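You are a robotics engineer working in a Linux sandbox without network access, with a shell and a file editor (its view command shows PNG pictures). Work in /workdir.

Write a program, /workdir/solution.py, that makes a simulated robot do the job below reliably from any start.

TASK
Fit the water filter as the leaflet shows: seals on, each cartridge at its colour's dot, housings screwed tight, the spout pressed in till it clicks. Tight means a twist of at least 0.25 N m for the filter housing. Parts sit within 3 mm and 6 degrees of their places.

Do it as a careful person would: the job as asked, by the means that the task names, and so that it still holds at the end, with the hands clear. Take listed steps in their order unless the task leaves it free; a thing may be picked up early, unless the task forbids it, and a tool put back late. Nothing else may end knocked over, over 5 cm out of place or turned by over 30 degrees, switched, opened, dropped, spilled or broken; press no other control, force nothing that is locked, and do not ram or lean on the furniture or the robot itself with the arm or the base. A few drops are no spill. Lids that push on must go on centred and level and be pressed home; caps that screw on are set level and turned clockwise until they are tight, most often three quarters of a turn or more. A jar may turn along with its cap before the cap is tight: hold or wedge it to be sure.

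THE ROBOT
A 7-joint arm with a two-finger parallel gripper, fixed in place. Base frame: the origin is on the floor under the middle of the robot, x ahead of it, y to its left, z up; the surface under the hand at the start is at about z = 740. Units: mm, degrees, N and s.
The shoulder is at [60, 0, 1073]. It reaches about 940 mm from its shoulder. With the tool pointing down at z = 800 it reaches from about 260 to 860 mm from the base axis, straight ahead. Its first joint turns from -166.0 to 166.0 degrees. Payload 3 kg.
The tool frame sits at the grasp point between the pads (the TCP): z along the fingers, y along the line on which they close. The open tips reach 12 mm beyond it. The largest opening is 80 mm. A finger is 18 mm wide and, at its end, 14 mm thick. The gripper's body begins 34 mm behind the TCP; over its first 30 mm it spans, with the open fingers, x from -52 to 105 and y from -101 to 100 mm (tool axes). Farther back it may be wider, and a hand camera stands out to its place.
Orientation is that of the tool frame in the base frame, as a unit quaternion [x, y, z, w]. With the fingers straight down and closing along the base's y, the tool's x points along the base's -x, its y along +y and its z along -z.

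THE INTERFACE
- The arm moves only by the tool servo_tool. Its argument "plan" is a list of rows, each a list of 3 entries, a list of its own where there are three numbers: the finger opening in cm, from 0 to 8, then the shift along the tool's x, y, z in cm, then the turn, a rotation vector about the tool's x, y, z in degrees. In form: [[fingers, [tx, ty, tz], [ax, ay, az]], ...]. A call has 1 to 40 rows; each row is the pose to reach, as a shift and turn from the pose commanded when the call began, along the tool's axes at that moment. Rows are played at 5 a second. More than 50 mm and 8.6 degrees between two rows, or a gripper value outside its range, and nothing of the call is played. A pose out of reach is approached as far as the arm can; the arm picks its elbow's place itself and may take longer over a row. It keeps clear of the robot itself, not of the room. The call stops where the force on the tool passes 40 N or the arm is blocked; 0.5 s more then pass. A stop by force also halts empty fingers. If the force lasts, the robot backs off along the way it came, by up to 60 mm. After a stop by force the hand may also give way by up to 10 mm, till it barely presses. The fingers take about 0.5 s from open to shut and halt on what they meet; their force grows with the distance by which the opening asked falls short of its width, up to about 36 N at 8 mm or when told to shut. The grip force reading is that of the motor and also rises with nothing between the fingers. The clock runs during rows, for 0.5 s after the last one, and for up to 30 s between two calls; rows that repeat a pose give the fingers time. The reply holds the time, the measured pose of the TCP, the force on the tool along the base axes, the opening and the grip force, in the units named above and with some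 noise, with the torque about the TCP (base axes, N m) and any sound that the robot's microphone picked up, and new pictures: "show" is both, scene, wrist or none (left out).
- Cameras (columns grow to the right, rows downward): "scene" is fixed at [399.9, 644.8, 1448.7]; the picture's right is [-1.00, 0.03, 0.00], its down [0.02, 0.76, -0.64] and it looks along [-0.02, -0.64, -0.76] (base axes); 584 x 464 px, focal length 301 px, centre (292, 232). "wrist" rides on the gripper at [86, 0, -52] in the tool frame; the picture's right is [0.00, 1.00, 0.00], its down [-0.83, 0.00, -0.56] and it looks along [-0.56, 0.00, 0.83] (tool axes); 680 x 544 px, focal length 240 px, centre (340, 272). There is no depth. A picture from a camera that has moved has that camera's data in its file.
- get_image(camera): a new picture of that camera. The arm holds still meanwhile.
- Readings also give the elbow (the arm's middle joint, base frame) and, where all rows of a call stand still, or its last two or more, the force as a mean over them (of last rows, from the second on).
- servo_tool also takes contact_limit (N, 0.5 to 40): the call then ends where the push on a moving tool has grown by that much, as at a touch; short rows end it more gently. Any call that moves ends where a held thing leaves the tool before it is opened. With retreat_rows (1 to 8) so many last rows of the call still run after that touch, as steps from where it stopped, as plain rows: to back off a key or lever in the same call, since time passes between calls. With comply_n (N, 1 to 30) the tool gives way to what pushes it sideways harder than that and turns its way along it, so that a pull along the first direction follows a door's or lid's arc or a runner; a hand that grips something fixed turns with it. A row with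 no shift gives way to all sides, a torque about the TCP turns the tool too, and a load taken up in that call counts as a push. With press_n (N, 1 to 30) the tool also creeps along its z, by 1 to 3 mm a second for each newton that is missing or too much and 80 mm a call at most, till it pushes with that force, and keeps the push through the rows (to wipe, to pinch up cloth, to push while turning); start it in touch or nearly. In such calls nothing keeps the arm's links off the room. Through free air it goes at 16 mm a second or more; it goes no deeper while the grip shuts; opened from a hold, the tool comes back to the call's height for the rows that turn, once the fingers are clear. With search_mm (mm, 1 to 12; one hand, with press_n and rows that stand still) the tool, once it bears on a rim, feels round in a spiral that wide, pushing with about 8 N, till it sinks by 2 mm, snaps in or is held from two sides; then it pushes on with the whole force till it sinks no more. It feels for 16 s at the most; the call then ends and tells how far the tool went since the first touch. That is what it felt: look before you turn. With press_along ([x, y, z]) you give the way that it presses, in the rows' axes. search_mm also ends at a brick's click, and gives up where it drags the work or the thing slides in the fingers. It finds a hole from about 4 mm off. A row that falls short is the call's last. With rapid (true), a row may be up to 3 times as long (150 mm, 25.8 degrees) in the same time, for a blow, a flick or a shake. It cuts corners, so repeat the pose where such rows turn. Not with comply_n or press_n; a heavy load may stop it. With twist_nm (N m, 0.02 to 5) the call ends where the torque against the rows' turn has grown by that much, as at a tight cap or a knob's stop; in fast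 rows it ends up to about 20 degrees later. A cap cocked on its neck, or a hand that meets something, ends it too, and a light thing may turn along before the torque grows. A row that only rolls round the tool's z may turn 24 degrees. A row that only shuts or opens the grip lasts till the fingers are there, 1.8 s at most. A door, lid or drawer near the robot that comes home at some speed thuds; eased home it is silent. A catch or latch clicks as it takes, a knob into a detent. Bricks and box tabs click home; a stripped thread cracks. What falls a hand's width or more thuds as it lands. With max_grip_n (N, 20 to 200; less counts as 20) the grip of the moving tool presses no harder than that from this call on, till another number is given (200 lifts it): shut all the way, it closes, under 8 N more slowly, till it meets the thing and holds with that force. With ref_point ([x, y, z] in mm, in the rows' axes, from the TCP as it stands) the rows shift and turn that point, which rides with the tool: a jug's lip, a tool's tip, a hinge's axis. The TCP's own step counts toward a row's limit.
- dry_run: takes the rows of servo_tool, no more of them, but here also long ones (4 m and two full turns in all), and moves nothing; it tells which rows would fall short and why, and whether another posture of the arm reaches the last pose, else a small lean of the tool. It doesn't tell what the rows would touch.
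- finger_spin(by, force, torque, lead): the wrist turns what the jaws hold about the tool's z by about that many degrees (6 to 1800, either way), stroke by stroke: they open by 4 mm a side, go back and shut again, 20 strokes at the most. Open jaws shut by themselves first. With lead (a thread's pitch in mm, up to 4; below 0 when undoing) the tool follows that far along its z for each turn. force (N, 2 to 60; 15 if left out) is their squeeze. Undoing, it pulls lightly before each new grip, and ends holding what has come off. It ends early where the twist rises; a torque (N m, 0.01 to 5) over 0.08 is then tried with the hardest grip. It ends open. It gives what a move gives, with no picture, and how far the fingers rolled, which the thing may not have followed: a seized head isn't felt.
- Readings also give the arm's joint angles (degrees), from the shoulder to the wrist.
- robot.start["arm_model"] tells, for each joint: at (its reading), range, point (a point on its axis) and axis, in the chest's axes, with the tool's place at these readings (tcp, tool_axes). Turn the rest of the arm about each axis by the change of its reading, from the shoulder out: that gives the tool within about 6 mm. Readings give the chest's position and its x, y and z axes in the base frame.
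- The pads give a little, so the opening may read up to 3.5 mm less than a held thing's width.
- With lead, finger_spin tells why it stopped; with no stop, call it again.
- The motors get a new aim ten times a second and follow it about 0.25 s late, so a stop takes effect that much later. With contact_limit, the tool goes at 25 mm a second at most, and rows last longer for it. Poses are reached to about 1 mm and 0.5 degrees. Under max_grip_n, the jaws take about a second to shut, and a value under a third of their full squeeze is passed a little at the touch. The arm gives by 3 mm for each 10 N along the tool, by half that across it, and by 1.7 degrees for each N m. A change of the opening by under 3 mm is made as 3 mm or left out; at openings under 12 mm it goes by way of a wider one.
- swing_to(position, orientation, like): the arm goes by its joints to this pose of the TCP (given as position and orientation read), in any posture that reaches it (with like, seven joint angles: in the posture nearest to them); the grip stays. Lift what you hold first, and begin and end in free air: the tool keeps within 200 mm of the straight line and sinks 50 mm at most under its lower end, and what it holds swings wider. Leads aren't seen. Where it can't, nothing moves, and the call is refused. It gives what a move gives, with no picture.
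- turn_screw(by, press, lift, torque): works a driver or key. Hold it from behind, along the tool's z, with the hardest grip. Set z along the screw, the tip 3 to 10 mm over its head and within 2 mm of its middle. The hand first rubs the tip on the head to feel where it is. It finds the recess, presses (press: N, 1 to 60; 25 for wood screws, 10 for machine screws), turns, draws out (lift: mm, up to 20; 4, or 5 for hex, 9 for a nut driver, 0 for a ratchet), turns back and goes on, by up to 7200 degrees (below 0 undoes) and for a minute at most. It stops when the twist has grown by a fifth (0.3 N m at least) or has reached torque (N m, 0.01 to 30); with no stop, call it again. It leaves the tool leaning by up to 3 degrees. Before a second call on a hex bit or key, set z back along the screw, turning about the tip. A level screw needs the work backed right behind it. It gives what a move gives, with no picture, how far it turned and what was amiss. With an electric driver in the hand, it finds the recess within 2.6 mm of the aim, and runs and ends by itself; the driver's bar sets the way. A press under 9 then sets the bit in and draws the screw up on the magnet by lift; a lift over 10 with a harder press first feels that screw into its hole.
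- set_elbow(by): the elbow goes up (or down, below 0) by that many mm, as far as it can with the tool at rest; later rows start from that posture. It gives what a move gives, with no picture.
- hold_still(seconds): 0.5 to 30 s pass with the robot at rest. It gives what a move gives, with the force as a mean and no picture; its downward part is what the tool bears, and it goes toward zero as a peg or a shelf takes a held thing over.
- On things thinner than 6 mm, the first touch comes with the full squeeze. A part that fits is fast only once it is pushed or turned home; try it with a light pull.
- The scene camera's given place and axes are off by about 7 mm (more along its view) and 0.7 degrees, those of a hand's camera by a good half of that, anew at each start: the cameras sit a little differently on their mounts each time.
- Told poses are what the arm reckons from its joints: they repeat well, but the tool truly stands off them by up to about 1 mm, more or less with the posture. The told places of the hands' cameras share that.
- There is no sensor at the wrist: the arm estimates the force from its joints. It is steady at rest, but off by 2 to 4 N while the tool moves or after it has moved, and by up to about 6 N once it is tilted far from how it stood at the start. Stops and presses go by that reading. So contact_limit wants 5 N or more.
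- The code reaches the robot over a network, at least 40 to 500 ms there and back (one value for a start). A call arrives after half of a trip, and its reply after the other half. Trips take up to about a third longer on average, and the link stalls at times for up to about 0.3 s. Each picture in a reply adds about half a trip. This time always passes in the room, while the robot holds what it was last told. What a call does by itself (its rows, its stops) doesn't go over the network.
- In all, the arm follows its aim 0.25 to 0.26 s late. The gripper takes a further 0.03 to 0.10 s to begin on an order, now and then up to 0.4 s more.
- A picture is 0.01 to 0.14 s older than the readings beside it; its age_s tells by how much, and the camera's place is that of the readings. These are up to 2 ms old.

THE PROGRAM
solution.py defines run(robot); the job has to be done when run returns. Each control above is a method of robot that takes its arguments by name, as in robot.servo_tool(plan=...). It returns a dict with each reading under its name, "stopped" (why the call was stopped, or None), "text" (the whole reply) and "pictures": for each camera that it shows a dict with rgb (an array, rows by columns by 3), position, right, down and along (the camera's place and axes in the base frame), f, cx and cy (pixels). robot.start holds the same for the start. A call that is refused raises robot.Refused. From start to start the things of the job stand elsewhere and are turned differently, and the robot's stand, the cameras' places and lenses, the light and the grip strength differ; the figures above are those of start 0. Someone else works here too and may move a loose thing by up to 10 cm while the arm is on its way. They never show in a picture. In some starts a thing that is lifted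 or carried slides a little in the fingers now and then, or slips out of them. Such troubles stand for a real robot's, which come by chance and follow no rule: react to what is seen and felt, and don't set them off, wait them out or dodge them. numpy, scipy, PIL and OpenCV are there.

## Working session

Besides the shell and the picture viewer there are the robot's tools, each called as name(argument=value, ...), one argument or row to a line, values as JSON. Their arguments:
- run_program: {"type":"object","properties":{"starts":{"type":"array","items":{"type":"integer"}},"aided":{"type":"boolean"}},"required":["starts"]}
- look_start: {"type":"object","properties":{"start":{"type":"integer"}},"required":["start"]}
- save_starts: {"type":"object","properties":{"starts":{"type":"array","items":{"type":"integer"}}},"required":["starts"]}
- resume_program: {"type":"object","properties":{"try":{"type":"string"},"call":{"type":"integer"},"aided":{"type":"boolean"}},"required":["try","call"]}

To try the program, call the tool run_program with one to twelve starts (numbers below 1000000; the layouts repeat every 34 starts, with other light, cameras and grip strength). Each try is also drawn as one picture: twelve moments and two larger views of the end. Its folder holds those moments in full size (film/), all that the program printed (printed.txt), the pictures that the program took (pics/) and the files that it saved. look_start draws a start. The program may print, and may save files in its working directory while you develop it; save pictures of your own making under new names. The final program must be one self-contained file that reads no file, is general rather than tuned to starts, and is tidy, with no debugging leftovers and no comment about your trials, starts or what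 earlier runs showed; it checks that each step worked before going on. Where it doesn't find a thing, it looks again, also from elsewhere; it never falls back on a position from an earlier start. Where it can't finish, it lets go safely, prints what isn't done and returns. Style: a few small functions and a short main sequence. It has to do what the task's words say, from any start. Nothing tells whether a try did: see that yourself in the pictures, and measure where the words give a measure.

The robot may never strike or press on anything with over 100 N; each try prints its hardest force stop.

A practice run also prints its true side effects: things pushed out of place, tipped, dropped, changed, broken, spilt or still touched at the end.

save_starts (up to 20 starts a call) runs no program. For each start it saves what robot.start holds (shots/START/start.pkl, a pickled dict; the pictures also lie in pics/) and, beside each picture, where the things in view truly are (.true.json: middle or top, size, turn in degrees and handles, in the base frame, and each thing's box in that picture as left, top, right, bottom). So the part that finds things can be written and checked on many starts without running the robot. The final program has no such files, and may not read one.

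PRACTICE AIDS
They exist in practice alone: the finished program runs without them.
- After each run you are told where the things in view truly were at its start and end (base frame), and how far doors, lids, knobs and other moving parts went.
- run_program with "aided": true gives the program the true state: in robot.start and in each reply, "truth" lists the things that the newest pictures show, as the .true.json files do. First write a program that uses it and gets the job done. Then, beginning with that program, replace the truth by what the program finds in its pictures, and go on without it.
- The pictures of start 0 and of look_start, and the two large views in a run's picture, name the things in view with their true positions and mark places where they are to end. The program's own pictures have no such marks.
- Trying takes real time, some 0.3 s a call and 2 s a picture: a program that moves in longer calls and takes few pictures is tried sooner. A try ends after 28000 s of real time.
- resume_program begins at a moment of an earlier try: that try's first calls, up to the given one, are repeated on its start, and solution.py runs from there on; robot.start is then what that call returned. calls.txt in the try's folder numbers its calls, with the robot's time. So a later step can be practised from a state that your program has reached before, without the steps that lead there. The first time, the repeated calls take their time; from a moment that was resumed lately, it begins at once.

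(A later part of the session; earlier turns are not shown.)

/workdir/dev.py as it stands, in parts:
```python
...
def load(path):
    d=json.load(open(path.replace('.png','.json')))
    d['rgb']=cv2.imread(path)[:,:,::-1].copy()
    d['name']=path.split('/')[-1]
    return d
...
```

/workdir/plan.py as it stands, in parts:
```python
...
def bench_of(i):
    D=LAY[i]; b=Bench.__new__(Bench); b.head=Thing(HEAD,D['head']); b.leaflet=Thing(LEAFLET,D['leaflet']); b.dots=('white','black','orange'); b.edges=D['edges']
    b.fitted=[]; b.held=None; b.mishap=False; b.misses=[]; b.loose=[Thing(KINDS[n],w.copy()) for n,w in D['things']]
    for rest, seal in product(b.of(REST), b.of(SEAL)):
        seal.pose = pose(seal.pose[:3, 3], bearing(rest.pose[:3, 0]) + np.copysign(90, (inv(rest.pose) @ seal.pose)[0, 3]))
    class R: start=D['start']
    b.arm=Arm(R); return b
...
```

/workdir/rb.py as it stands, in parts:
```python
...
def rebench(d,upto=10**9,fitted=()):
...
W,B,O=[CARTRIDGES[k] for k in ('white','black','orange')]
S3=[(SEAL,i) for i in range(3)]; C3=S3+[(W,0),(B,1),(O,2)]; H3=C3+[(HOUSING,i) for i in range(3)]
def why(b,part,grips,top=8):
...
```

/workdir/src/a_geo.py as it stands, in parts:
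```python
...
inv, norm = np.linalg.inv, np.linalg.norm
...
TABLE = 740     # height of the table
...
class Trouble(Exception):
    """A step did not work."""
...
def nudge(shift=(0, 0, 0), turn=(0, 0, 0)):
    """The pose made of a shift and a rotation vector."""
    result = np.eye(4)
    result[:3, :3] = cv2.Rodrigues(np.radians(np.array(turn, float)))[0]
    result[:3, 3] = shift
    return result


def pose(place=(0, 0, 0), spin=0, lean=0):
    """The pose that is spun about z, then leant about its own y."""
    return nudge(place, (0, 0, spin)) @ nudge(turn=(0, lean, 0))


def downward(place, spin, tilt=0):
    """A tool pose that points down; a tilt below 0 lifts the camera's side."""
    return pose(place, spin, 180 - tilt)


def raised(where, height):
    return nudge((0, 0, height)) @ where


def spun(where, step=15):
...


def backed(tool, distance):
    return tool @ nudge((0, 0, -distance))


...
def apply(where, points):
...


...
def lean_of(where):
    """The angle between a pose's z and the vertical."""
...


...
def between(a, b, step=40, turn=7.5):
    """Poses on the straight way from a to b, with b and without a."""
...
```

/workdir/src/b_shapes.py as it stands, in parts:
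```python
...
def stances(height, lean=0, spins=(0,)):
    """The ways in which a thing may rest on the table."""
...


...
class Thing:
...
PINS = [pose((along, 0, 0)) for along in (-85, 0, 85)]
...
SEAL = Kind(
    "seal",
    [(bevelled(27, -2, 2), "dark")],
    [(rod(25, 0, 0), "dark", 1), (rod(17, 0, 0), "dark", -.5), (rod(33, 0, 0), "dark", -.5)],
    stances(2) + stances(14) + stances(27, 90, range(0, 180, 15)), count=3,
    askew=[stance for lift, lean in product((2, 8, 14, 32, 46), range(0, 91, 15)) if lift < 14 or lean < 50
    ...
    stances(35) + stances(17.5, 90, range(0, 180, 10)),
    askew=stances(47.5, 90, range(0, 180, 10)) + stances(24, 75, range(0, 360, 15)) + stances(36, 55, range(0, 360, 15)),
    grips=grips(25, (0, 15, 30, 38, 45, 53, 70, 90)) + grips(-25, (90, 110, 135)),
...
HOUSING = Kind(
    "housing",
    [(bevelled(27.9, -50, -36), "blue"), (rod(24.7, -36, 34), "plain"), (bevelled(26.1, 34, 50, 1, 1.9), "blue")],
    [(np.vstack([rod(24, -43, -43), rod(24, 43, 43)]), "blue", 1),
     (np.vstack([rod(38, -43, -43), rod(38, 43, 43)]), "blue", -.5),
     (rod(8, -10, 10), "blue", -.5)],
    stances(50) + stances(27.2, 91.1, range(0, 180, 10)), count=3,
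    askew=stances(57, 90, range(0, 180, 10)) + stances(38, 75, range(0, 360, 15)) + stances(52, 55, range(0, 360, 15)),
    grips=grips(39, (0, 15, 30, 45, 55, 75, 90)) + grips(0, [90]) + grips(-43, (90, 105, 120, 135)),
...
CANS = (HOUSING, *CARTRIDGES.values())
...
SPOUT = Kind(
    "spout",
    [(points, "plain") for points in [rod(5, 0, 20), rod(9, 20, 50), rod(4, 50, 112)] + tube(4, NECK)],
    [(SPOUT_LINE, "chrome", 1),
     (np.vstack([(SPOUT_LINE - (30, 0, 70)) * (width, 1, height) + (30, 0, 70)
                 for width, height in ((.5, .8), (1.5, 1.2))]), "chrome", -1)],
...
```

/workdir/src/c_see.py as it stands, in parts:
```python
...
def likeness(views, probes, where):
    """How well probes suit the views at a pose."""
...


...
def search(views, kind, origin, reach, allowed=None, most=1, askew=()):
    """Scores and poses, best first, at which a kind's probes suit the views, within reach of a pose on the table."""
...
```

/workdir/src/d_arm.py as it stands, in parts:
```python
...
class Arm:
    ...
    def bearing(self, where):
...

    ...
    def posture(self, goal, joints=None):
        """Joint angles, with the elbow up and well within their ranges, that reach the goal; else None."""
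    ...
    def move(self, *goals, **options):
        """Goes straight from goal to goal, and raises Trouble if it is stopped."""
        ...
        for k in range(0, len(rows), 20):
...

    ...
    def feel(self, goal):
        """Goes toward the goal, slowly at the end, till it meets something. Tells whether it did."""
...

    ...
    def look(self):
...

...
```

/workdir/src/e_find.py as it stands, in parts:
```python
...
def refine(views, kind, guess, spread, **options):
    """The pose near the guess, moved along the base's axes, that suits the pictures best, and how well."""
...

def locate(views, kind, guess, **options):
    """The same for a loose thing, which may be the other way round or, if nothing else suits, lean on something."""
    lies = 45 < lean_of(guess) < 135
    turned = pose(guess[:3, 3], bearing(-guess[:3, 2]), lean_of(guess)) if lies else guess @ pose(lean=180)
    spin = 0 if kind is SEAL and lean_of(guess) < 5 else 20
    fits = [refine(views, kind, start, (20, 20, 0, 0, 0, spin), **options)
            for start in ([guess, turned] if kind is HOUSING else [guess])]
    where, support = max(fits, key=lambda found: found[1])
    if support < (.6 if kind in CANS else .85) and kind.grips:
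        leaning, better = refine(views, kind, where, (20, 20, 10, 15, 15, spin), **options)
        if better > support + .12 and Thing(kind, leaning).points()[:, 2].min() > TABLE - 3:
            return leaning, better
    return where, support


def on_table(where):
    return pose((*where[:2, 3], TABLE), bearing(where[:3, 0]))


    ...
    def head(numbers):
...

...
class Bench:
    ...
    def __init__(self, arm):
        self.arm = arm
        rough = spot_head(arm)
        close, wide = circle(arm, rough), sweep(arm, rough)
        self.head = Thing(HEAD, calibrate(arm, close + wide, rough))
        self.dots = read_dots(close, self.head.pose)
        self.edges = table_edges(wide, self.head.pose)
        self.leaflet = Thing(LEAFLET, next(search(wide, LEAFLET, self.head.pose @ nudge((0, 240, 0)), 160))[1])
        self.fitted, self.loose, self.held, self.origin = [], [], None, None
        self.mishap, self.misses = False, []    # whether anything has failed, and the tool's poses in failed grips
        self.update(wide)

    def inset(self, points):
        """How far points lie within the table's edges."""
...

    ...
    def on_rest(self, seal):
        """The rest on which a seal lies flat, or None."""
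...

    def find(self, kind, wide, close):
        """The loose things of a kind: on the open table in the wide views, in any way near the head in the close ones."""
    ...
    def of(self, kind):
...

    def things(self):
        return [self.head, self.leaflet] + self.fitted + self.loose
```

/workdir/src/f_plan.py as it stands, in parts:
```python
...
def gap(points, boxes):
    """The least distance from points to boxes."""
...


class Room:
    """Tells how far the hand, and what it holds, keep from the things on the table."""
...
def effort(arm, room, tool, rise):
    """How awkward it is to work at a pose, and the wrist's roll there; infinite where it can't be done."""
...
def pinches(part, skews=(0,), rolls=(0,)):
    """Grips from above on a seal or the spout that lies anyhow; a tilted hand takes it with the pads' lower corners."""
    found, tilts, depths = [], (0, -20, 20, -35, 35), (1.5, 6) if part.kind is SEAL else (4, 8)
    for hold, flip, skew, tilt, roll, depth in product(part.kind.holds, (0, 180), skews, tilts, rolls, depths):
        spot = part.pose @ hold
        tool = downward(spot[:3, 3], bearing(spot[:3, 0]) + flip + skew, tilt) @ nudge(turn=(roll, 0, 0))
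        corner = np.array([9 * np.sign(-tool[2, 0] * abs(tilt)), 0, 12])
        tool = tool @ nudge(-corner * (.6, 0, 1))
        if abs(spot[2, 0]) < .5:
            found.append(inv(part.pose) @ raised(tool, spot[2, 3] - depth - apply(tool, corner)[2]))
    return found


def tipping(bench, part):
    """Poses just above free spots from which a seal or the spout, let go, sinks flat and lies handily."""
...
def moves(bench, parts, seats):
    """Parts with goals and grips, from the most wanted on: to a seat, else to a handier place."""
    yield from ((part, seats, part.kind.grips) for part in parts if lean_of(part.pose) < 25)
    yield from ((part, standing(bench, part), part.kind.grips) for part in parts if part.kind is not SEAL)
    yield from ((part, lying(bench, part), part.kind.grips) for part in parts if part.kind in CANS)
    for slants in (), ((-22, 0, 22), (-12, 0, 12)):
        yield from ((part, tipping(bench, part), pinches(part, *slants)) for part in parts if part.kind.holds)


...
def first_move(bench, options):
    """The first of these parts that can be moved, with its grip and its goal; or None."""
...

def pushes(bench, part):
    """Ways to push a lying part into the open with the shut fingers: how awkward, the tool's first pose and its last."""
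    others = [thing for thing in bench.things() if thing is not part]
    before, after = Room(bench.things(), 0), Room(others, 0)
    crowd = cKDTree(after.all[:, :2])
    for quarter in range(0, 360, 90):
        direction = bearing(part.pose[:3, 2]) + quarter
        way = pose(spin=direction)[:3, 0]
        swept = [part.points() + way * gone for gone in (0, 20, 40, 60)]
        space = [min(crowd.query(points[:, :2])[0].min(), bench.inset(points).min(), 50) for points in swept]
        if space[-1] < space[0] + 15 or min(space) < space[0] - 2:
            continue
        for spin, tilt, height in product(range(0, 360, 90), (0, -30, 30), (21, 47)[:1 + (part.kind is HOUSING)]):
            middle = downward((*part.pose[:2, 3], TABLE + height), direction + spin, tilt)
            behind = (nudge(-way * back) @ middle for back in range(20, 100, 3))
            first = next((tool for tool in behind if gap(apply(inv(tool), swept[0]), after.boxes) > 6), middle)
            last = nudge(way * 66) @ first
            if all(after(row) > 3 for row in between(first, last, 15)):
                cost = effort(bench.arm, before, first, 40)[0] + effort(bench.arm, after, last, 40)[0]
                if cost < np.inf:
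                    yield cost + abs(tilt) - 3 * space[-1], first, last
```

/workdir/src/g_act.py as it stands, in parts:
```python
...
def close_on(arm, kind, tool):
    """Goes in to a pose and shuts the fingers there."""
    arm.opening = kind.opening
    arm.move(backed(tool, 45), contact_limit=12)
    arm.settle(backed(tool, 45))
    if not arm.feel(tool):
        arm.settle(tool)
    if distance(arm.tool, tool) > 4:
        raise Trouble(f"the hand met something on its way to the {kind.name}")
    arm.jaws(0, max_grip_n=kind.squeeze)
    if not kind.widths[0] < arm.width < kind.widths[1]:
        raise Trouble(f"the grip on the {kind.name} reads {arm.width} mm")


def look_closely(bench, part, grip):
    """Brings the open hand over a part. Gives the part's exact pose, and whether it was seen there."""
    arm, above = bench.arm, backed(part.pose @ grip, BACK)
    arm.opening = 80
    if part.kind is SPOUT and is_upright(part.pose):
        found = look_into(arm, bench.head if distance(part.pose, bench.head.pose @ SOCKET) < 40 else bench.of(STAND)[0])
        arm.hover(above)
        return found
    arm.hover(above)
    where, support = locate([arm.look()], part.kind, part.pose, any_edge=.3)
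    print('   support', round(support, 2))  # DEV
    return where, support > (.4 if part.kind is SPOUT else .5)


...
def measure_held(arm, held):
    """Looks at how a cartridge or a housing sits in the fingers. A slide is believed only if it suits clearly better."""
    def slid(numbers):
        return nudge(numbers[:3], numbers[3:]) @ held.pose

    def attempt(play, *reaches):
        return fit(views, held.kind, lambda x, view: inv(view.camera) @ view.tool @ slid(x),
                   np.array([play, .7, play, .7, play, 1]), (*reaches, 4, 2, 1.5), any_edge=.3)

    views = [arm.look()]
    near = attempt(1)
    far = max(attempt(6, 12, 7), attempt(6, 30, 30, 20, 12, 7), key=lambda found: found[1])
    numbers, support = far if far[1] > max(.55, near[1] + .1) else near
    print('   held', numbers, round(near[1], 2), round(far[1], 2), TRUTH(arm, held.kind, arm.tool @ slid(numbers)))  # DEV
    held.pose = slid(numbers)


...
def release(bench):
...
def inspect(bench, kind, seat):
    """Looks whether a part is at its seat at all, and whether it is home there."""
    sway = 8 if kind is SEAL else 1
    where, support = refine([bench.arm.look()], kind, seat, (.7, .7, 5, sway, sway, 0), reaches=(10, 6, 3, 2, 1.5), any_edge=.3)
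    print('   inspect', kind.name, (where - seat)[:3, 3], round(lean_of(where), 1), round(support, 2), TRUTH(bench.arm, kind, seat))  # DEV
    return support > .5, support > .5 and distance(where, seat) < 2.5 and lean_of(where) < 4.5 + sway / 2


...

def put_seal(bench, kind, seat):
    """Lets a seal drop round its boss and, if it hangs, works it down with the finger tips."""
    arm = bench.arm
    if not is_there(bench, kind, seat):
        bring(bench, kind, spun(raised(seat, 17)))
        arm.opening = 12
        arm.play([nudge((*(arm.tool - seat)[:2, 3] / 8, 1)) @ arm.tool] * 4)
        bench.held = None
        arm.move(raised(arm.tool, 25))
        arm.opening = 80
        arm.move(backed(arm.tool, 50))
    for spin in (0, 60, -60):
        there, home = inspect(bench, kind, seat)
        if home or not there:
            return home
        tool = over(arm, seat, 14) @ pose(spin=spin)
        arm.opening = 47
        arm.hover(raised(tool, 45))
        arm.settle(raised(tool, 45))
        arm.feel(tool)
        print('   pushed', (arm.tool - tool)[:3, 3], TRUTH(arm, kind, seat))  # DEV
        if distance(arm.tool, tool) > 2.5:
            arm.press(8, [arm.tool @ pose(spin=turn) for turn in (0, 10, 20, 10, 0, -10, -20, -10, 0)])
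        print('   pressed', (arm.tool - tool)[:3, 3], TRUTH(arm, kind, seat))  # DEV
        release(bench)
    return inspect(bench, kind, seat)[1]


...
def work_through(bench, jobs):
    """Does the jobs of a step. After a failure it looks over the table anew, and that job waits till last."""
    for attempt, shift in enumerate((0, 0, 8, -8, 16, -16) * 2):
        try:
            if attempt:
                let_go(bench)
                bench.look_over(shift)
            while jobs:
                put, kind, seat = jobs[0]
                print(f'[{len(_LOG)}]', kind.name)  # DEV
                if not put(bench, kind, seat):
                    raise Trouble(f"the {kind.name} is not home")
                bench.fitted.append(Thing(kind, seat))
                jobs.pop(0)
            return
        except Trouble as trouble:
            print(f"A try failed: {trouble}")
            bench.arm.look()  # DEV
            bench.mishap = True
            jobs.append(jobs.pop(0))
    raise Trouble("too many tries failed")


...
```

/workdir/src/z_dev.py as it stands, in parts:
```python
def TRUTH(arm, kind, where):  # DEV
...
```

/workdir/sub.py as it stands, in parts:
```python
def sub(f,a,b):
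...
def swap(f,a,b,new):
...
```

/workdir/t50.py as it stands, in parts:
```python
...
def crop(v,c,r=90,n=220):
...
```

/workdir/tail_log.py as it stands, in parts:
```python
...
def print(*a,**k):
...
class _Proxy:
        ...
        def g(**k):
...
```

```bash
cd /workdir && export OMP_NUM_THREADS=1 OPENBLAS_NUM_THREADS=1; grep -v "spout in" runs/029_start124/dbg.txt | awk '/held thing left/{n++} n>=3' | cut -c1-200 | head -30; grep -n "force on the tool pass\|40" runs/029_start124/dbg.txt | grep -v "changed by" | grep "#" | cut -c1-200 | head; python t52.py runs/029_start119 78 88 "(808,278,754)" seal | cut -c1-200; cp v/a.png v/b1.png; python t52.py runs/029_start120 24 59 "(759,111,754)" seal | cut -c1-200 | sed -n '5,16p;28,40p'; cp v/a.png v/b2.png
```

```text
A try failed: stopped in row 1: the held thing left the tool; the commanded pose is now the measured one
   loose [('sea', -68, 125, 0, 0), ('spo', 153, 94, 0, 0), ('hou', -376, -239, 50, 0), ('hou', 458, -23, 27, 91), ('whi', -291, 9, 35, 0), ('bla', -189, -74, 35, 0), ('ora', -132, -177, 35, 0), ('spo'
[338] orange cartridge
   choose hou 57 46/0/300 45/0/102
   support 0.82
   take housing [ 615.17 -268.46  767.2 ] moved [-0.05 -0.69  0.  ] T[-0.2  0.5 -0.2] tilt 91/91
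   carry at 740
   held [-0.53 -0.02 -1.15 -0.13  0.68  0.19] 0.14 0.32 T[ -3.8 -13.   -0.3] tilt 19/1
   #355 servo_tool [ 613.7 -278.3  834.4] 51.9 stopped in row 8: the force on the tool changed by as much as was asked; the commanded pos 
   lowered [-0.07  0.11  6.91] [2.4, 0.2, -3.0] T[ -3.6 -13.1  -0.9] tilt 18/0
   held [-0.53 -0.02  0.08  0.05  0.03 -0.04] 0.17 0.36 T[ -3.5 -12.8  -0.8] tilt 18/0
   #361 servo_tool [ 613.3 -281.5  834.1] 51.9 stopped in row 9: the force on the tool changed by as much as was asked; the commanded pos 
   lowered [ 0.17 -0.75  6.94] [1.2, -1.0, -3.7] T[ -3.3 -13.1  -0.9] tilt 19/0
   held [-0.44 -0.03 -0.08 -0.06 -0.26  0.15] 0.16 0.33 T[ -3.9 -13.6  -1.4] tilt 19/0
   #367 servo_tool [ 614.5 -277.8  834.1] 51.9 stopped in row 9: the force on the tool changed by as much as was asked; the commanded pos 
   lowered [ 0.44 -0.68  7.32] [1.7, 0.8, -3.5] T[ -3.7 -13.1  -1.3] tilt 19/0
   held [ 0.01 -0.13  0.1   0.04  0.07 -0.05] 0.16 0.34 T[ -3.9 -13.4  -0.8] tilt 19/0
   #373 servo_tool [ 612.  -278.4  834.2] 51.9 stopped in row 9: the force on the tool changed by as much as was asked; the commanded pos 
   lowered [0.53 0.16 7.34] [0.9, 0.2, -3.4] T[ -4.1 -13.7  -1.3] tilt 19/0
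   held [-0.27  0.02 -0.    0.04  0.05 -0.04] 0.16 0.35 T[ -3.7 -13.4  -1.6] tilt 19/0
   #379 servo_tool [ 615.4 -280.1  833.9] 51.9 stopped in row 9: the force on the tool changed by as much as was asked; the commanded pos 
   lowered [ 0.09 -0.32  7.24] [1.8, -0.3, -4.0] T[ -3.4 -13.9  -1.2] tilt 19/1
   held [ 0.19 -0.26  0.17  0.05  0.09 -0.03] 0.15 0.33 T[ -4.4 -13.9  -1.4] tilt 19/0
   #385 servo_tool [ 612.7 -284.3  834.1] 51.9 stopped in row 9: the force on the tool changed by as much as was asked; the commanded pos 
   lowered [ 0.61 -1.25  7.18] [2.2, 0.9, -3.2] T[ -4.  -13.7  -1.2] tilt 19/0
   held [-0.04  0.26 -0.23 -0.18 -0.09  0.21] 0.16 0.34 T[ -3.6 -13.7  -1.6] tilt 19/0
   #391 servo_tool [ 614.7 -275.3  834.3] 51.9 stopped in row 8: the force on the tool changed by as much as was asked; the commanded pos 
   lowered [ 0.26 -0.05  7.57] [1.1, 0.1, -1.7] T[ -3.9 -13.8  -1.6] tilt 19/0
A try failed: the housing does not go down to its place
   carry at 740
35:   #144 servo_tool [640.4 104.3 786.9] 61.5 stopped in row 1: the force on the tool passed its limit at 40 N (the readings are from af 
40:   #158 servo_tool [637.9 276.  800.9] 47.3 stopped in row 4: the force on the tool passed its limit at 40 N (the readings are from af 
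205:   #630 finger_spin [638.3 105.4 863.7] 52.8 the force on the tool passed its limit at 40 N (the readings are from after the stop); the 
78 servo [ 0.7  0.4 46.9] z [ 0. -0. -1.] y [-0.54 -0.84] [-1.3, -0.2, -0.3] 63.1 [([-137, 120, 14], 0)] 
79 servo [ -0.2  -0.3 117. ] z [ 0. -0. -1.] y [-0.54 -0.84] [0.5, 0.3, -1.8] 63.1 [([-137, 120, 14], 0)] 
80 servo [ -0.2  -0.3 117.5] z [ 0. -0. -1.] y [-0.54 -0.84] [0.8, 0.8, -1.3] 63.1 [([-137, 120, 14], 0)] 
81 servo [ -0.2  -0.4 219.8] z [ 0. -0. -1.] y [-0.54 -0.84] [0.5, 0.1, -0.4] 80.0 [([-137, 120, 14], 0)] 
82 swing [-96.  113.1 220.6] z [-0.19  0.08 -0.98] y [ 0.91 -0.35] [-0.8, 0.3, -0.8] 80.0 [([-137, 120, 14], 0)] 
83 servo [-95.8 113.1  97.4] z [-0.2   0.07 -0.98] y [ 0.91 -0.35] [-1.0, -1.4, -0.3] 80.0 [([-137, 120, 14], 0)] 
84 servo [-95.9 113.   97.5] z [-0.2   0.07 -0.98] y [ 0.91 -0.35] [-1.0, -1.4, -0.3] 80.0 [([-137, 120, 14], 0)] 
85 servo [-102.1  116.3   68. ] z [-0.19  0.07 -0.98] y [ 0.91 -0.35] [-0.9, 0.0, -1.2] 40.3 [([-137, 120, 14], 0)] 
86 servo [-109.6  119.6   29. ] z [-0.19  0.07 -0.98] y [ 0.91 -0.35] [-1.0, 0.4, 1.1] 20.1 [([-138, 121, 14], 0)] stopped in row 10: t
87 servo [-109.6  119.7   29. ] z [-0.19  0.07 -0.98] y [ 0.91 -0.35] [-1.1, 0.4, 0.9] 20.1 [([-138, 121, 14], 0)] 
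88 servo [-109.5  119.6   29. ] z [-0.19  0.07 -0.98] y [ 0.91 -0.35] [-1.2, 0.4, 1.0] 20.1 [([-138, 121, 14], 0)] 
28 servo [161.7  56.6 223.8] z [ 0.04  0.3  -0.95] y [ 0.99 -0.11] [0.7, -0.2, 0.1] 79.9 [([-21, 121, 14], 0)] 
29 servo [161.8  56.7 223.9] z [ 0.04  0.3  -0.95] y [ 0.99 -0.11] [0.8, -0.3, 0.1] 79.9 [([-21, 121, 14], 0)] 
30 swing [-74.2 132.9 219.9] z [-0.03 -0.17 -0.99] y [-0.98  0.18] [0.9, 0.0, -0.7] 79.9 [([-21, 121, 14], 0)] 
31 servo [-75.2 132.8  97.6] z [-0.03 -0.17 -0.99] y [-0.98  0.18] [-1.8, -0.9, 0.9] 79.9 [([-21, 121, 14], 0)] 
32 servo [-75.2 132.8  97.8] z [-0.03 -0.17 -0.99] y [-0.98  0.18] [-1.8, -0.8, 1.0] 79.9 [([-21, 121, 14], 0)] 
33 servo [-74.9 127.3  68. ] z [-0.03 -0.18 -0.98] y [-0.98  0.18] [0.7, 0.6, 1.9] 19.7 [([-21, 121, 14], 0)] 
34 servo [-76.2 128.8  67.2] z [-0.04 -0.17 -0.98] y [-0.98  0.18] [-0.6, -1.2, 0.5] 19.7 [([-21, 121, 14], 0)] 
35 servo [-75.  128.4  67.6] z [-0.03 -0.17 -0.99] y [-0.98  0.18] [0.3, -0.5, -1.3] 19.7 [([-21, 121, 14], 0)] 
36 servo [-76.3 128.   68.4] z [-0.03 -0.18 -0.98] y [-0.98  0.18] [-0.4, -0.5, -0.8] 19.7 [([-21, 121, 14], 0)] 
37 servo [-76.  121.3  23.8] z [-0.03 -0.17 -0.99] y [-0.98  0.18] [-0.6, -1.2, 1.8] 19.7 [([-21, 121, 14], 0)] 
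38 servo [-77.1 120.3  23.7] z [-0.03 -0.17 -0.99] y [-0.98  0.18] [0.1, -2.1, 2.5] 19.7 [([-22, 120, 14], 0)] 
39 servo [-78.  120.2  23.6] z [-0.02 -0.17 -0.99] y [-0.98  0.18] [0.2, -1.7, 3.2] 5.5 [([-30, 121, 14], 0)] 
51 swing [-45.  125.8 219.9] z [-0. -0. -1.] y [-0.97  0.24] [-1.1, -1.6, -0.8] 79.9 [([-30, 121, 14], 0)] 
52 servo [-44.5 126.4 100. ] z [ 0.  0. -1.] y [-0.97  0.24] [1.2, -1.5, -1.1] 79.9 [([-30, 121, 14], 0)] 
53 servo [-44.4 126.4 100.1] z [ 0.  0. -1.] y [-0.97  0.24] [1.2, -1.4, -1.1] 79.9 [([-30, 121, 14], 0)] 
54 servo [-61.1 129.1  62.4] z [ 0.16 -0.05 -0.99] y [-0.96  0.24] [-0.1, -1.1, 1.0] 40.1 [([-30, 121, 14], 0)] 
55 servo [-60.5 130.2  63.1] z [ 0.16 -0.06 -0.99] y [-0.96  0.23] [-0.2, -1.2, -0.2] 21.8 [([-30, 121, 14], 0)] 
56 servo [-60.6 129.3  63.6] z [ 0.16 -0.05 -0.99] y [-0.96  0.24] [0.6, -0.5, -0.3] 19.9 [([-30, 121, 14], 0)] 
57 servo [-61.  129.8  63.4] z [ 0.17 -0.06 -0.98] y [-0.96  0.23] [1.5, 0.1, 0.5] 19.9 [([-30, 121, 14], 0)] 
58 servo [-55.9 127.8  28.6] z [ 0.16 -0.05 -0.99] y [-0.96  0.24] [-0.5, -1.0, 1.3] 19.9 [([-30, 122, 14], 0)] stopped in row 7: th
59 servo [-56.  127.8  28.6] z [ 0.16 -0.05 -0.99] y [-0.96  0.24] [-0.3, -1.1, 1.3] 19.9 [([-30, 122, 14], 0)] 
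```

```bash
cd /workdir && export OMP_NUM_THREADS=1 OPENBLAS_NUM_THREADS=1; grep -H "^   held" runs/02[3-9]*/dbg.txt | python -c "
import sys,re,numpy as np
R=[]
for l in sys.stdin:
    m=re.match(r'runs/(\S+)/dbg.txt:\s+held \[(.*?)\] (\S+) (\S+) T\[(.*)\] tilt (\S+)',l)
    if m: R.append((max(float(m[3]),float(m[4])),m[1],m[3],m[4],m[5],m[6],np.linalg.norm(np.array(m[5].split(),float))))
print(len(R)); 
for r in sorted(R):
    if (r[0]<.6 and '124' not in r[1]) or (r[-1]>2.6 and r[0]>.4): print(r[1:-1])
"; sed -n 28,42p runs/029_start124/dbg.txt | cut -c1-200;  sed -n 200,210p runs/029_start124/dbg.txt | cut -c1-330; python t52.py runs/029_start124 136 146 "(638,105,772)" seal | cut -c1-200
```

```text
180
('029_start115', '0.11', '0.26', '16.3 27.7 19.5', '75/0')
('029_start118', '0.59', '0.59', ' 0.1 -0.   1.2', '0/0')
('023_start96', '0.68', '0.69', '-0.8 -2.6  0.1', '0/0')
('023_start96', '0.77', '0.76', '-0.9 -2.5  0.4', '0/1')
   take seal [755.74 175.79 754.  ] moved [-0.19 -0.86  0.  ] T[0.3 0.2 0. ] tilt 0/0
   carry at 875
   lowered [ 0.65 -0.06 -1.3 ] [-2.1, 0.0, 4.6] T[ 0.2 -0.9 -1.8] tilt 2/0
   inspect seal [ 0.43 -0.63  7.96] 16.3 0.95 T[-0.3  0.   8. ] tilt 17/0
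   #142 servo_tool [638.6 105.5 800.9] 47.0 stopped in row 3: the force on the tool changed by as much as was asked; the commanded pos 
   pushed [ 0.35  0.51 14.9 ] T[-0.3  0.   8. ] tilt 15/0
   pressed [ 1.65 -0.79  0.8 ] T[-0.3  0.   0. ] tilt 0/0
   #144 servo_tool [640.4 104.3 786.9] 61.5 stopped in row 1: the force on the tool passed its limit at 40 N (the readings are from af 
   inspect seal [ 0.37 -0.27  0.25] 0.8 0.75 T[-0.3  0.   0. ] tilt 0/0
[146] seal
   inspect seal [ 0.9  -0.43  7.97] 17.7 1.0 T[0.9 0.  8. ] tilt 18/0
   inspect seal [ 0.9  -0.43  7.96] 17.7 1.0 T[0.9 0.  8. ] tilt 18/0
   #158 servo_tool [637.9 276.  800.9] 47.3 stopped in row 4: the force on the tool passed its limit at 40 N (the readings are from af 
   pushed [-0.18  1.01 14.9 ] T[-1.1  0.   0. ] tilt 0/0
   pressed [1.32 3.21 0.9 ] T[-0.1  1.   0. ] tilt 0/0
   take housing [ 513.17 -294.36  790.  ] moved [ 0.23 -0.44  0.  ] T[-0.2  0.4  0. ] tilt 0/0
   carry at 950
   held [-0.4  -0.3  -0.09 -0.27  0.49 -0.05] 0.78 0.78 T[0.2 0.  0.4] tilt 0/0
   #628 servo_tool [638.2 105.4 869.4] 51.9 stopped in row 13: the force on the tool changed by as much as was asked; the commanded po 
   lowered [ 0.21  0.26 -0.3 ] [-0.9, 2.0, -0.6] T[-0.3 -0.5  0.3] tilt 0/0
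   #630 finger_spin [638.3 105.4 863.7] 52.8 the force on the tool passed its limit at 40 N (the readings are from after the stop); the 
   #631 finger_spin [638.3 105.2 863.5] 67.0 the twist at the wrist rose to the torque asked for 
   inspect housing [-0.42 -0.59 -0.14] 0.5 0.82 T[-0.3  0.   0. ] tilt 0/0
[633] spout
   choose spo 7 1/0/92 0/0/357
   spout in spout stand 0.79 0.0 T[ 0.1 -0.6  0.4] tilt 1/1 yaw 0.4
136 servo [111.8   8.5 131.3] z [-0. -0. -1.] y [-0.95 -0.32] [-0.3, 1.5, 0.1] 80.0 [([85, 0, 40], 17)] 
137 servo [110.5   8.  219. ] z [ 0.  0. -1.] y [-0.95 -0.32] [0.7, 1.8, -1.0] 50.2 [([85, 0, 40], 17)] 
138 swing [ 85.    0.2 219.9] z [-0.  0. -1.] y [-0.57 -0.82] [0.6, -0.3, 0.4] 47.0 [([85, 0, 40], 17)] 
139 servo [84.8 -0.4 91.3] z [ 0. -0. -1.] y [-0.57 -0.82] [-0.9, 0.6, 1.0] 47.0 [([85, 0, 40], 17)] 
140 servo [84.9 -0.8 90.8] z [ 0. -0. -1.] y [-0.57 -0.82] [-1.2, 0.7, 0.5] 47.0 [([85, 0, 40], 17)] 
141 servo [85.3 -0.1 91. ] z [ 0. -0. -1.] y [-0.57 -0.82] [-2.0, 1.7, -0.1] 47.0 [([85, 0, 40], 17)] 
142 servo [84.5  0.3 60.9] z [ 0. -0. -1.] y [-0.57 -0.82] [1.9, -0.5, -0.6] 47.0 [([85, 0, 40], 15)] stopped in row 3: th
143 servo [85.8  1.6 46.8] z [-0.  0. -1.] y [-0.57 -0.82] [-0.1, -1.8, 9.0] 47.0 [([85, 0, 32], 0)] 
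144 servo [85.7  2.1 46.9] z [-0.  0. -1.] y [-0.56 -0.83] [-2.0, 0.6, 0.2] 61.5 [([85, 0, 32], 0)] stopped in row 1: th
145 servo [ 86.2   2.4 122.1] z [-0.  0. -1.] y [-0.56 -0.83] [0.0, 0.0, -0.8] 63.2 [([85, 0, 32], 0)] 
146 servo [ 86.    2.4 121.7] z [-0.  0. -1.] y [-0.56 -0.83] [-0.3, 0.2, -0.3] 63.2 [([85, 0, 32], 0)] 
```

```bash
cd /workdir && export OMP_NUM_THREADS=1 OPENBLAS_NUM_THREADS=1; cat > t70.py <<'E'
from rb import *
b=rebench('runs/029_start117',350,fitted=S3+[(B,1),(O,2)]); p=b.of(W)[0]; print(p.pose,norm((p.pose[:3,3]-b.arm.shoulder)[:2]),b.arm.bearing(p.pose))
why(b,p,p.kind.grips,5)
print([ (round(p.pose[2,:3]@g[:3,1],2)) for g in p.kind.grips if lean_of(p.pose@g)>160])
E
python t70.py; python -c "
import pickle
L=pickle.load(open('runs/029_start117/log.pkl','rb'))['log']
print(L[-1]['position'],L[-1]['joint angles']); print([(t['name'],t['centre'],t['tilt']) for e in L[-40:] for t in e.get('truth') or []][-12:])"
```

```text
   spout in spout stand 0.78 0.0 T[ 2.  -0.8  0.4] tilt 1/1 yaw 1.5
   spout in filter head 0.38 0.95 T[ 95.7 -80.5 -23.3] tilt 1/0 yaw -160.1
   loose [('sea', -82, 95, 0, 0), ('spo', 179, 103, 0, 0), ('hou', 477, -262, 50, 0), ('hou', 324, -153, 50, 0), ('hou', 330, 11, 50, 0), ('whi', -171, -138, 17, 90), ('spo', 179, 103, 7, 1)]
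[[  0.02   0.19  -0.98 499.23]
 [ -0.12  -0.97  -0.19 162.16]
 [ -0.99   0.12   0.01 757.45]
 [  0.     0.     0.     1.  ]] 468.1516477552072 20.279563786213107
[np.float64(0.12), np.float64(0.14), np.float64(-0.12), np.float64(-0.14), np.float64(0.12), np.float64(0.14), np.float64(-0.12), np.float64(-0.14)]
[625.8, -163.5, 1034.6] [-2.4, 9.1, -14.2, 112.8, 2.4, 58.3, -18.0]
[]
```

View /workdir/runs/029_start117/film.png

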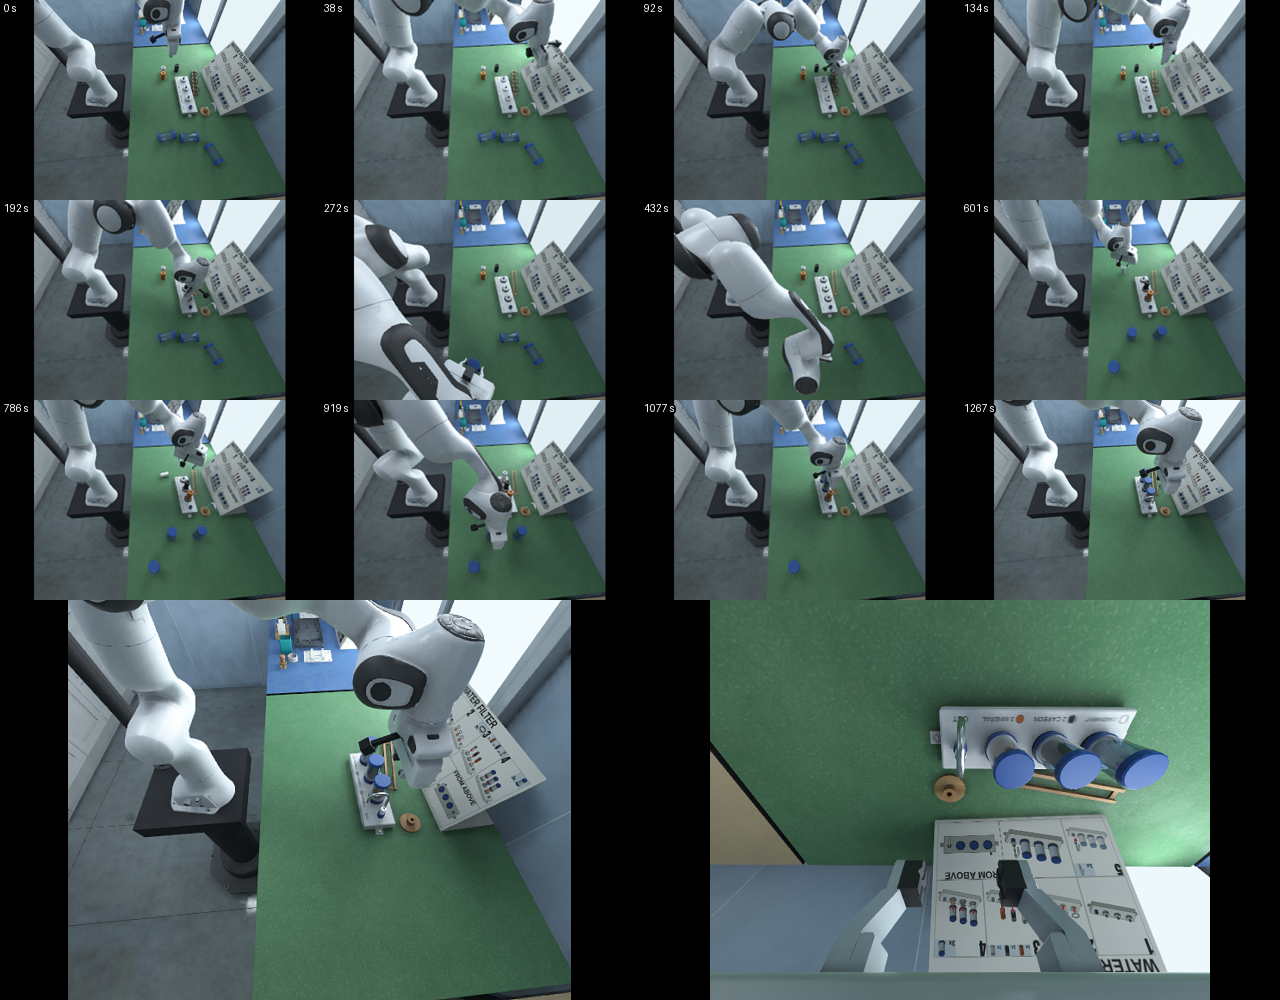

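```bash
cd /workdir && export OMP_NUM_THREADS=1 OPENBLAS_NUM_THREADS=1; python - <<'E'
from sub import *
# roll normalisation, longer reach
swap('e_find.py','def locate(','def on_table(','''def locate(views, kind, guess, **options):
    """The same for a loose thing, which may be the other way round or, if nothing else suits, lean on something."""
    lies = 45 < lean_of(guess) < 135
    turned = pose(guess[:3, 3], bearing(-guess[:3, 2]), lean_of(guess)) if lies else guess @ pose(lean=180)
    spin = 0 if kind is SEAL and lean_of(guess) < 5 else 20
    fits = [refine(views, kind, start, (20, 20, 0, 0, 0, spin), **options)
            for start in ([guess, turned] if kind is HOUSING else [guess])]
    where, support = max(fits, key=lambda found: found[1])
    if support < (.6 if kind in CANS else .85) and kind.grips:
        leaning, better = refine(views, kind, where, (20, 20, 10, 15, 15, spin), **options)
        if better > support + .12 and Thing(kind, leaning).points()[:, 2].min() > TABLE - 3:
            where, support = leaning, better
    return pose(where[:3, 3], bearing(where[:3, 2]), lean_of(where)) if lies and kind in CANS else where, support


''')
sub('g_act.py','''    where, support = locate([arm.look()], part.kind, part.pose, any_edge=.3)
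''','''    views = [arm.look()]
    near, far = (locate(views, part.kind, part.pose, reaches=(*reaches, 6, 3, 2, 1.5), any_edge=.3) for reaches in ((), (24, 16, 10)))
    where, support = far if far[1] > near[1] + .1 else near
''')
# doubtful seats
sub('e_find.py','''        self.mishap, self.misses = False, []    # whether anything has failed, and the tool's poses in failed grips
''','''        self.mishap = False     # whether anything has failed
        self.misses = []        # the tool's poses in failed grips
        self.doubtful = []      # parts that a failed try may have left at their seats
''')
sub('e_find.py','return [self.head, self.leaflet] + self.fitted + self.loose','return [self.head, self.leaflet] + self.fitted + self.doubtful + self.loose')
sub('g_act.py','''                print(f'[{len(_LOG)}]', kind.name)  # DEV
''','''                print(f'[{len(_LOG)}]', kind.name)  # DEV
                bench.doubtful = [thing for thing in bench.doubtful if thing.pose is not seat]
''')
sub('g_act.py','''            jobs.append(jobs.pop(0))
''','''            bench.doubtful.append(Thing(*jobs[0][1:]))
            jobs.append(jobs.pop(0))
''')
# held
sub('g_act.py','''    held.pose = slid(numbers)
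''','''    if support < .45 and far[1] < .45:
        raise Trouble(f"the {held.kind.name} has slid far in the fingers")
    held.pose = slid(numbers)
''')
# stances on the head
sub('b_shapes.py','askew=stances(47.5, 90, range(0, 180, 10)) +','askew=stances(65) + stances(47.5, 90, range(0, 180, 10)) +')
sub('b_shapes.py','askew=stances(57, 90, range(0, 180, 10)) +','askew=stances(80) + stances(57, 90, range(0, 180, 10)) +')
# pinches
sub('f_plan.py','''    for slants in (), ((-22, 0, 22), (-12, 0, 12)):
        yield from ((part, tipping(bench, part), pinches(part, *slants)) for part in parts if part.kind.holds)
''','''    fallen = [part for part in parts if part.kind.holds and not bench.on_rest(part)]
    for slants in (), ((-22, 0, 22), (-12, 0, 12)):
        yield from ((part, tipping(bench, part), pinches(part, *slants)) for part in fallen)
''')
sub('f_plan.py','''        spot = part.pose @ hold
        tool = downward(spot[:3, 3],''','''        spot = part.pose @ hold
        inward = (part.pose - spot)[:3, 3] * (1, 1, 0) * (part.kind is SEAL) * abs(skew) / 200
        tool = downward(spot[:3, 3] + inward,''')
# seal push
sub('g_act.py','''        arm.feel(tool)
        print('   pushed',''','''        arm.feel(raised(tool, 9)) or arm.feel(tool)
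        print('   pushed',''')
sub('g_act.py','''        print('   pressed', (arm.tool - tool)[:3, 3], TRUTH(arm, kind, seat))  # DEV
        release(bench)
''','''        print('   pressed', (arm.tool - tool)[:3, 3], TRUTH(arm, kind, seat))  # DEV
        draw_back(arm)
''')
sub('g_act.py','''        arm.move(raised(arm.tool, 25))
        arm.opening = 80
        arm.move(backed(arm.tool, 50))
''','''        draw_back(arm)
''')
sub('g_act.py','''def put_seal(''','''def draw_back(arm):
    """Takes the fingers off a seal before they open wide."""
    arm.move(raised(arm.tool, 25))
    arm.opening = 80
    arm.move(backed(arm.tool, 50))


def put_seal(''')
# inspect
swap('g_act.py','    sway = 8 if kind is SEAL else 1','    print(\'   inspect\'','''    sway, views = 8 if kind is SEAL else 1, [bench.arm.look()]
    near, far = (refine(views, kind, seat, (.7, .7, 5, sway, sway, 0), reaches=(*reaches, 3, 2, 1.5), any_edge=.3)
                 for reaches in ((), (10, 6)))
    where, support = max(near, far, key=lambda found: found[1])
''')
swap('f_plan.py','def pushes(','','''def pushes(bench, part):
    """Ways to push a lying part into the open with the shut fingers: how awkward, the tool's first pose and its last."""
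    others, points = [thing for thing in bench.things() if thing is not part], part.points()
    before, after = Room(bench.things(), 0), Room(others, 0)
    crowd = cKDTree(after.all[:, :2])
    heights = {SPOUT: [13.5], HOUSING: [21, 47]}.get(part.kind, [21])
    for direction in bearing(part.pose[:3, 2]) + np.arange(0, 360, 45 if part.kind is SPOUT else 90):
        way = pose(spin=direction)[:3, 0]
        space = [min(crowd.query(swept[:, :2])[0].min(), bench.inset(swept).min(), 50)
                 for swept in (points + way * gone for gone in (0, 20, 40, 60))]
        if space[-1] < space[0] + 15 or min(space) < space[0] - 2:
            continue
        for spin, tilt, height in product(range(0, 360, 90), (0, -30, 30), heights):
            middle = downward((*points.mean(0)[:2], TABLE + max(height, 13.5 + abs(tilt) / 10)), direction + spin, tilt)
            line = [nudge(-way * back) @ middle for back in range(-30, 100, 3)]
            gaps = [gap(apply(inv(tool), points), after.boxes) for tool in line]
            first = next((line[k] for k in range(np.argmin(gaps), len(line)) if gaps[k] > 6), middle)
            last = nudge(way * 66) @ first
            if all(after(row) > 3 for row in between(first, last, 15)):
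                cost = effort(bench.arm, before, first, 40)[0] + effort(bench.arm, after, last, 40)[0]
                if cost < np.inf:
                    yield cost + abs(tilt) - 3 * space[-1], first, last
''') if 0 else None
s=open('src/f_plan.py').read(); i=s.index('def pushes(')
open('src/f_plan.py','w').write(s[:i]+'''def pushes(bench, part):
    """Ways to push a lying part into the open with the shut fingers: how awkward, the tool's first pose and its last."""
    others, points = [thing for thing in bench.things() if thing is not part], part.points()
    before, after = Room(bench.things(), 0), Room(others, 0)
    crowd = cKDTree(after.all[:, :2])
    heights = {SPOUT: [0], HOUSING: [21, 47]}.get(part.kind, [21])
    for direction in bearing(part.pose[:3, 2]) + np.arange(0, 360, 45 if part.kind is SPOUT else 90):
        way = pose(spin=direction)[:3, 0]
        space = [min(crowd.query(swept[:, :2])[0].min(), bench.inset(swept).min(), 50)
                 for swept in (points + way * gone for gone in (0, 20, 40, 60))]
        if space[-1] < space[0] + 15 or min(space) < space[0] - 2:
            continue
        for spin, tilt, height in product(range(0, 360, 90), (0, -30, 30), heights):
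            middle = downward((*points.mean(0)[:2], TABLE + max(height, 13.5 + abs(tilt) / 10)), direction + spin, tilt)
            line = [nudge(-way * back) @ middle for back in range(-30, 100, 3)]
            gaps = [gap(apply(inv(tool), points), after.boxes) for tool in line]
            first = next((line[k] for k in range(np.argmin(gaps), len(line)) if gaps[k] > 6), middle)
            last = nudge(way * 66) @ first
            if all(after(row) > 3 for row in between(first, last, 15)):
                cost = effort(bench.arm, before, first, 40)[0] + effort(bench.arm, after, last, 40)[0]
                if cost < np.inf:
                    yield cost + abs(tilt) - 3 * space[-1], first, last


''')
E
sed -i 's/b.misses=\[\];/b.misses=[]; b.doubtful=[];/' plan.py
cat > t70.py <<'E'
from rb import *
b=rebench('runs/029_start120',fitted=H3); p=b.of(SPOUT)[0]
for c,f,l in sorted(pushes(b,p),key=lambda w:w[0])[:5]: print(round(c),f[:3,3],l[:3,3],f[:3,2],f[:3,1])
b=rebench('runs/029_start115',fitted=S3+[(B,1)]); p=b.of(O)[0]; print(p.pose[:3,3],lean_of(p.pose))
print(first_move(b,moves(b,[p],spun(raised(b.head.pose@PINS[2],81))))[2][:3,3])
E
time python t70.py
```

```text
   spout in spout stand 0.57 0.76 T[ 70.8 -15.3 -68.6] tilt 94/1 yaw -100.1
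   spout in filter head 0.31 0.95 T[204.7 -73.5 -92.3] tilt 94/0 yaw 158.0
   loose [('sea', -34, 124, 0, 0), ('spo', 170, 121, 0, 0), ('spo', 171, 146, 12, 93)]
   spout in spout stand 0.81 0.0 T[ 1.5 -0.5  0.4] tilt 1/1 yaw 1.6
   spout in filter head 0.19 0.95 T[118.  -50.1 -23.3] tilt 1/0 yaw 169.0
   loose [('sea', -87, 103, 0, 0), ('spo', 148, 110, 0, 0), ('hou', 338, 40, 50, 0), ('hou', 496, -37, 50, 0), ('hou', 28, -199, 50, 0), ('whi', -374, 69, 18, 90), ('spo', 148, 110, 7, 1)]Traceback (most recent call last):
  File "/workdir/t70.py", line 4, in <module>
    b=rebench('runs/029_start115',fitted=S3+[(B,1)]); p=b.of(O)[0]; print(p.pose[:3,3],lean_of(p.pose))
                                                        ~~~~~~~^^^
IndexError: list index out of range

real	0m17.298s
user	0m17.618s
sys	0m0.716s
```

```bash
cd /workdir && export OMP_NUM_THREADS=1 OPENBLAS_NUM_THREADS=1; cat > t70.py <<'E'
from rb import *
b=rebench('runs/029_start120',fitted=H3); part=b.of(SPOUT)[0]; bench=b
others, points = [thing for thing in bench.things() if thing is not part], part.points()
before, after = Room(bench.things(), 0), Room(others, 0)
crowd = cKDTree(after.all[:, :2])
for direction in bearing(part.pose[:3, 2]) + np.arange(0, 360, 45):
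    way = pose(spin=direction)[:3, 0]
    space = [min(crowd.query(swept[:, :2])[0].min(), bench.inset(swept).min(), 50) for swept in (points + way * gone for gone in (0, 20, 40, 60))]
    print(round(direction),np.round(space))
    if space[-1] < space[0] + 15 or min(space) < space[0] - 2: continue
    for spin, tilt in product(range(0, 360, 90), (0, -30, 30)):
        middle = downward((*points.mean(0)[:2], TABLE + 13.5 + abs(tilt) / 10), direction + spin, tilt)
        line = [nudge(-way * back) @ middle for back in range(-30, 100, 3)]
        gaps = [gap(apply(inv(tool), points), after.boxes) for tool in line]
        first = next((line[k] for k in range(np.argmin(gaps), len(line)) if gaps[k] > 6), middle)
        last = nudge(way * 66) @ first
        print('  ',spin,tilt,first[:2,3].round(),round(after(first)),round(before(first)),round(after(last)),b.arm.posture(first) is not None,b.arm.posture(last) is not None)
b=rebench('runs/029_start115',fitted=S3+[(B,1)]); b.find.__globals__['VERBOSE']=True; b.find(O,b.wide,b.close)
E
time python t70.py
```

```text
   spout in spout stand 0.57 0.76 T[ 70.8 -15.3 -68.6] tilt 94/1 yaw -100.1
   spout in filter head 0.31 0.95 T[204.7 -73.5 -92.3] tilt 94/0 yaw 158.0
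   loose [('sea', -34, 124, 0, 0), ('spo', 170, 121, 0, 0), ('spo', 171, 146, 12, 93)]
-46 [0. 1. 1. 8.]
-1 [0. 0. 0. 0.]
44 [0. 0. 0. 0.]
89 [0. 0. 0. 0.]
134 [0. 0. 0. 0.]
179 [0. 1. 0. 0.]
224 [0. 2. 1. 7.]
269 [ 0.  3. 11. 28.]
   0 0 [ 858. -121.] 0 0 0 False False
   0 -30 [ 858. -109.] 0 0 4 False False
   0 30 [ 858. -115.] -6 -6 -6 False False
   90 0 [ 858. -121.] 0 0 0 False False
   90 -30 [ 858. -115.] 0 0 0 False False
   90 30 [859. -49.] -6 -6 -6 True True
   180 0 [ 858. -121.] 0 0 22 False False
   180 -30 [ 858. -115.] 0 0 0 False False
   180 30 [ 858. -109.] -6 -6 -6 False False
   270 0 [ 858. -121.] 0 0 0 False False
   270 -30 [ 858. -112.] 0 0 0 True True
   270 30 [ 858. -115.] -6 -6 -6 False False
   spout in spout stand 0.81 0.0 T[ 1.5 -0.5  0.4] tilt 1/1 yaw 1.6
   spout in filter head 0.19 0.95 T[118.  -50.1 -23.3] tilt 1/0 yaw 169.0
   loose [('sea', -87, 103, 0, 0), ('spo', 148, 110, 0, 0), ('hou', 338, 40, 50, 0), ('hou', 496, -37, 50, 0), ('hou', 28, -199, 50, 0), ('whi', -374, 69, 18, 90), ('spo', 148, 110, 7, 1)]
   cand orange cartridge [733.3  136.84 757.5 ] 90 0.29 0.16
   cand orange cartridge [739.32 155.46 757.5 ] 90 0.2 0.17
   cand orange cartridge [713.25 265.85 757.5 ] 90 0.19 0.13
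   cand orange cartridge [753.53 127.33 757.5 ] 90 0.15 0.16
   cand orange cartridge [744.11 162.95 764.  ] 75 0.39 0.1
   cand orange cartridge [697.32 263.03 757.5 ] 90 0.28 0.04
   cand orange cartridge [763.09 145.16 757.5 ] 90 0.26 0.09
   cand orange cartridge [729.07 137.86 757.5 ] 90 0.23 0.08
real	0m21.432s
user	0m22.002s
sys	0m0.752s
```

```bash
cd /workdir && export OMP_NUM_THREADS=1 OPENBLAS_NUM_THREADS=1; cat > t70.py <<'E'
from rb import *
b=rebench('runs/029_start115',fitted=S3+[(B,1)]); w=nudge((677,262,805))
print([v.n for v in b.close],[round(likeness(b.close,[p],w),2) for p in O.probes], apply(inv(b.head.pose),w[:3,3]))
for ae in (0,.3): print(locate(b.close,O,w,any_edge=ae))
print([(round(s,2),g[:3,3].round(),round(lean_of(g))) for s,g in search(b.close,O,b.head.pose@nudge((40,50,0)),280,b.is_clear,6,O.askew)])
cv2.imwrite('v/a.png',np.hstack([crop(v,w[:3,3],80,220) for v in b.close]))
E
time python t70.py
```

```text
   spout in spout stand 0.81 0.0 T[ 1.5 -0.5  0.4] tilt 1/1 yaw 1.6
   spout in filter head 0.19 0.95 T[118.  -50.1 -23.3] tilt 1/0 yaw 169.0
   loose [('sea', -87, 103, 0, 0), ('spo', 148, 110, 0, 0), ('hou', 338, 40, 50, 0), ('hou', 496, -37, 50, 0), ('hou', 28, -199, 50, 0), ('whi', -374, 69, 18, 90), ('spo', 148, 110, 7, 1)]
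[653, 656, 659, 662, 665, 668] [np.float32(0.99), np.float32(-0.6), np.float32(-0.3)] [27.79 39.75 65.  ]
(array([[  1.  ,  -0.1 ,   0.  , 676.31],
       [  0.1 ,   1.  ,   0.  , 261.88],
       [  0.  ,   0.  ,   1.  , 805.  ],
       [  0.  ,   0.  ,   0.  ,   1.  ]]), np.float64(0.16885553470919323))
(array([[  1.  ,  -0.04,   0.  , 676.09],
       [  0.04,   1.  ,   0.  , 261.76],
       [  0.  ,   0.  ,   1.  , 805.  ],
       [  0.  ,   0.  ,   0.  ,   1.  ]]), np.float64(0.6946564885496184))
[(np.float32(0.39), array([743., 162., 764.]), 75), (np.float32(0.28), array([699., 266., 758.]), 90), (np.float32(0.26), array([763., 146., 758.]), 90), (np.float32(0.23), array([727., 138., 758.]), 90), (np.float32(0.22), array([763., 178., 776.]), 55), (np.float32(0.2), array([739., 186., 776.]), 55)]
real	0m11.091s
user	0m11.341s
sys	0m0.528s
```

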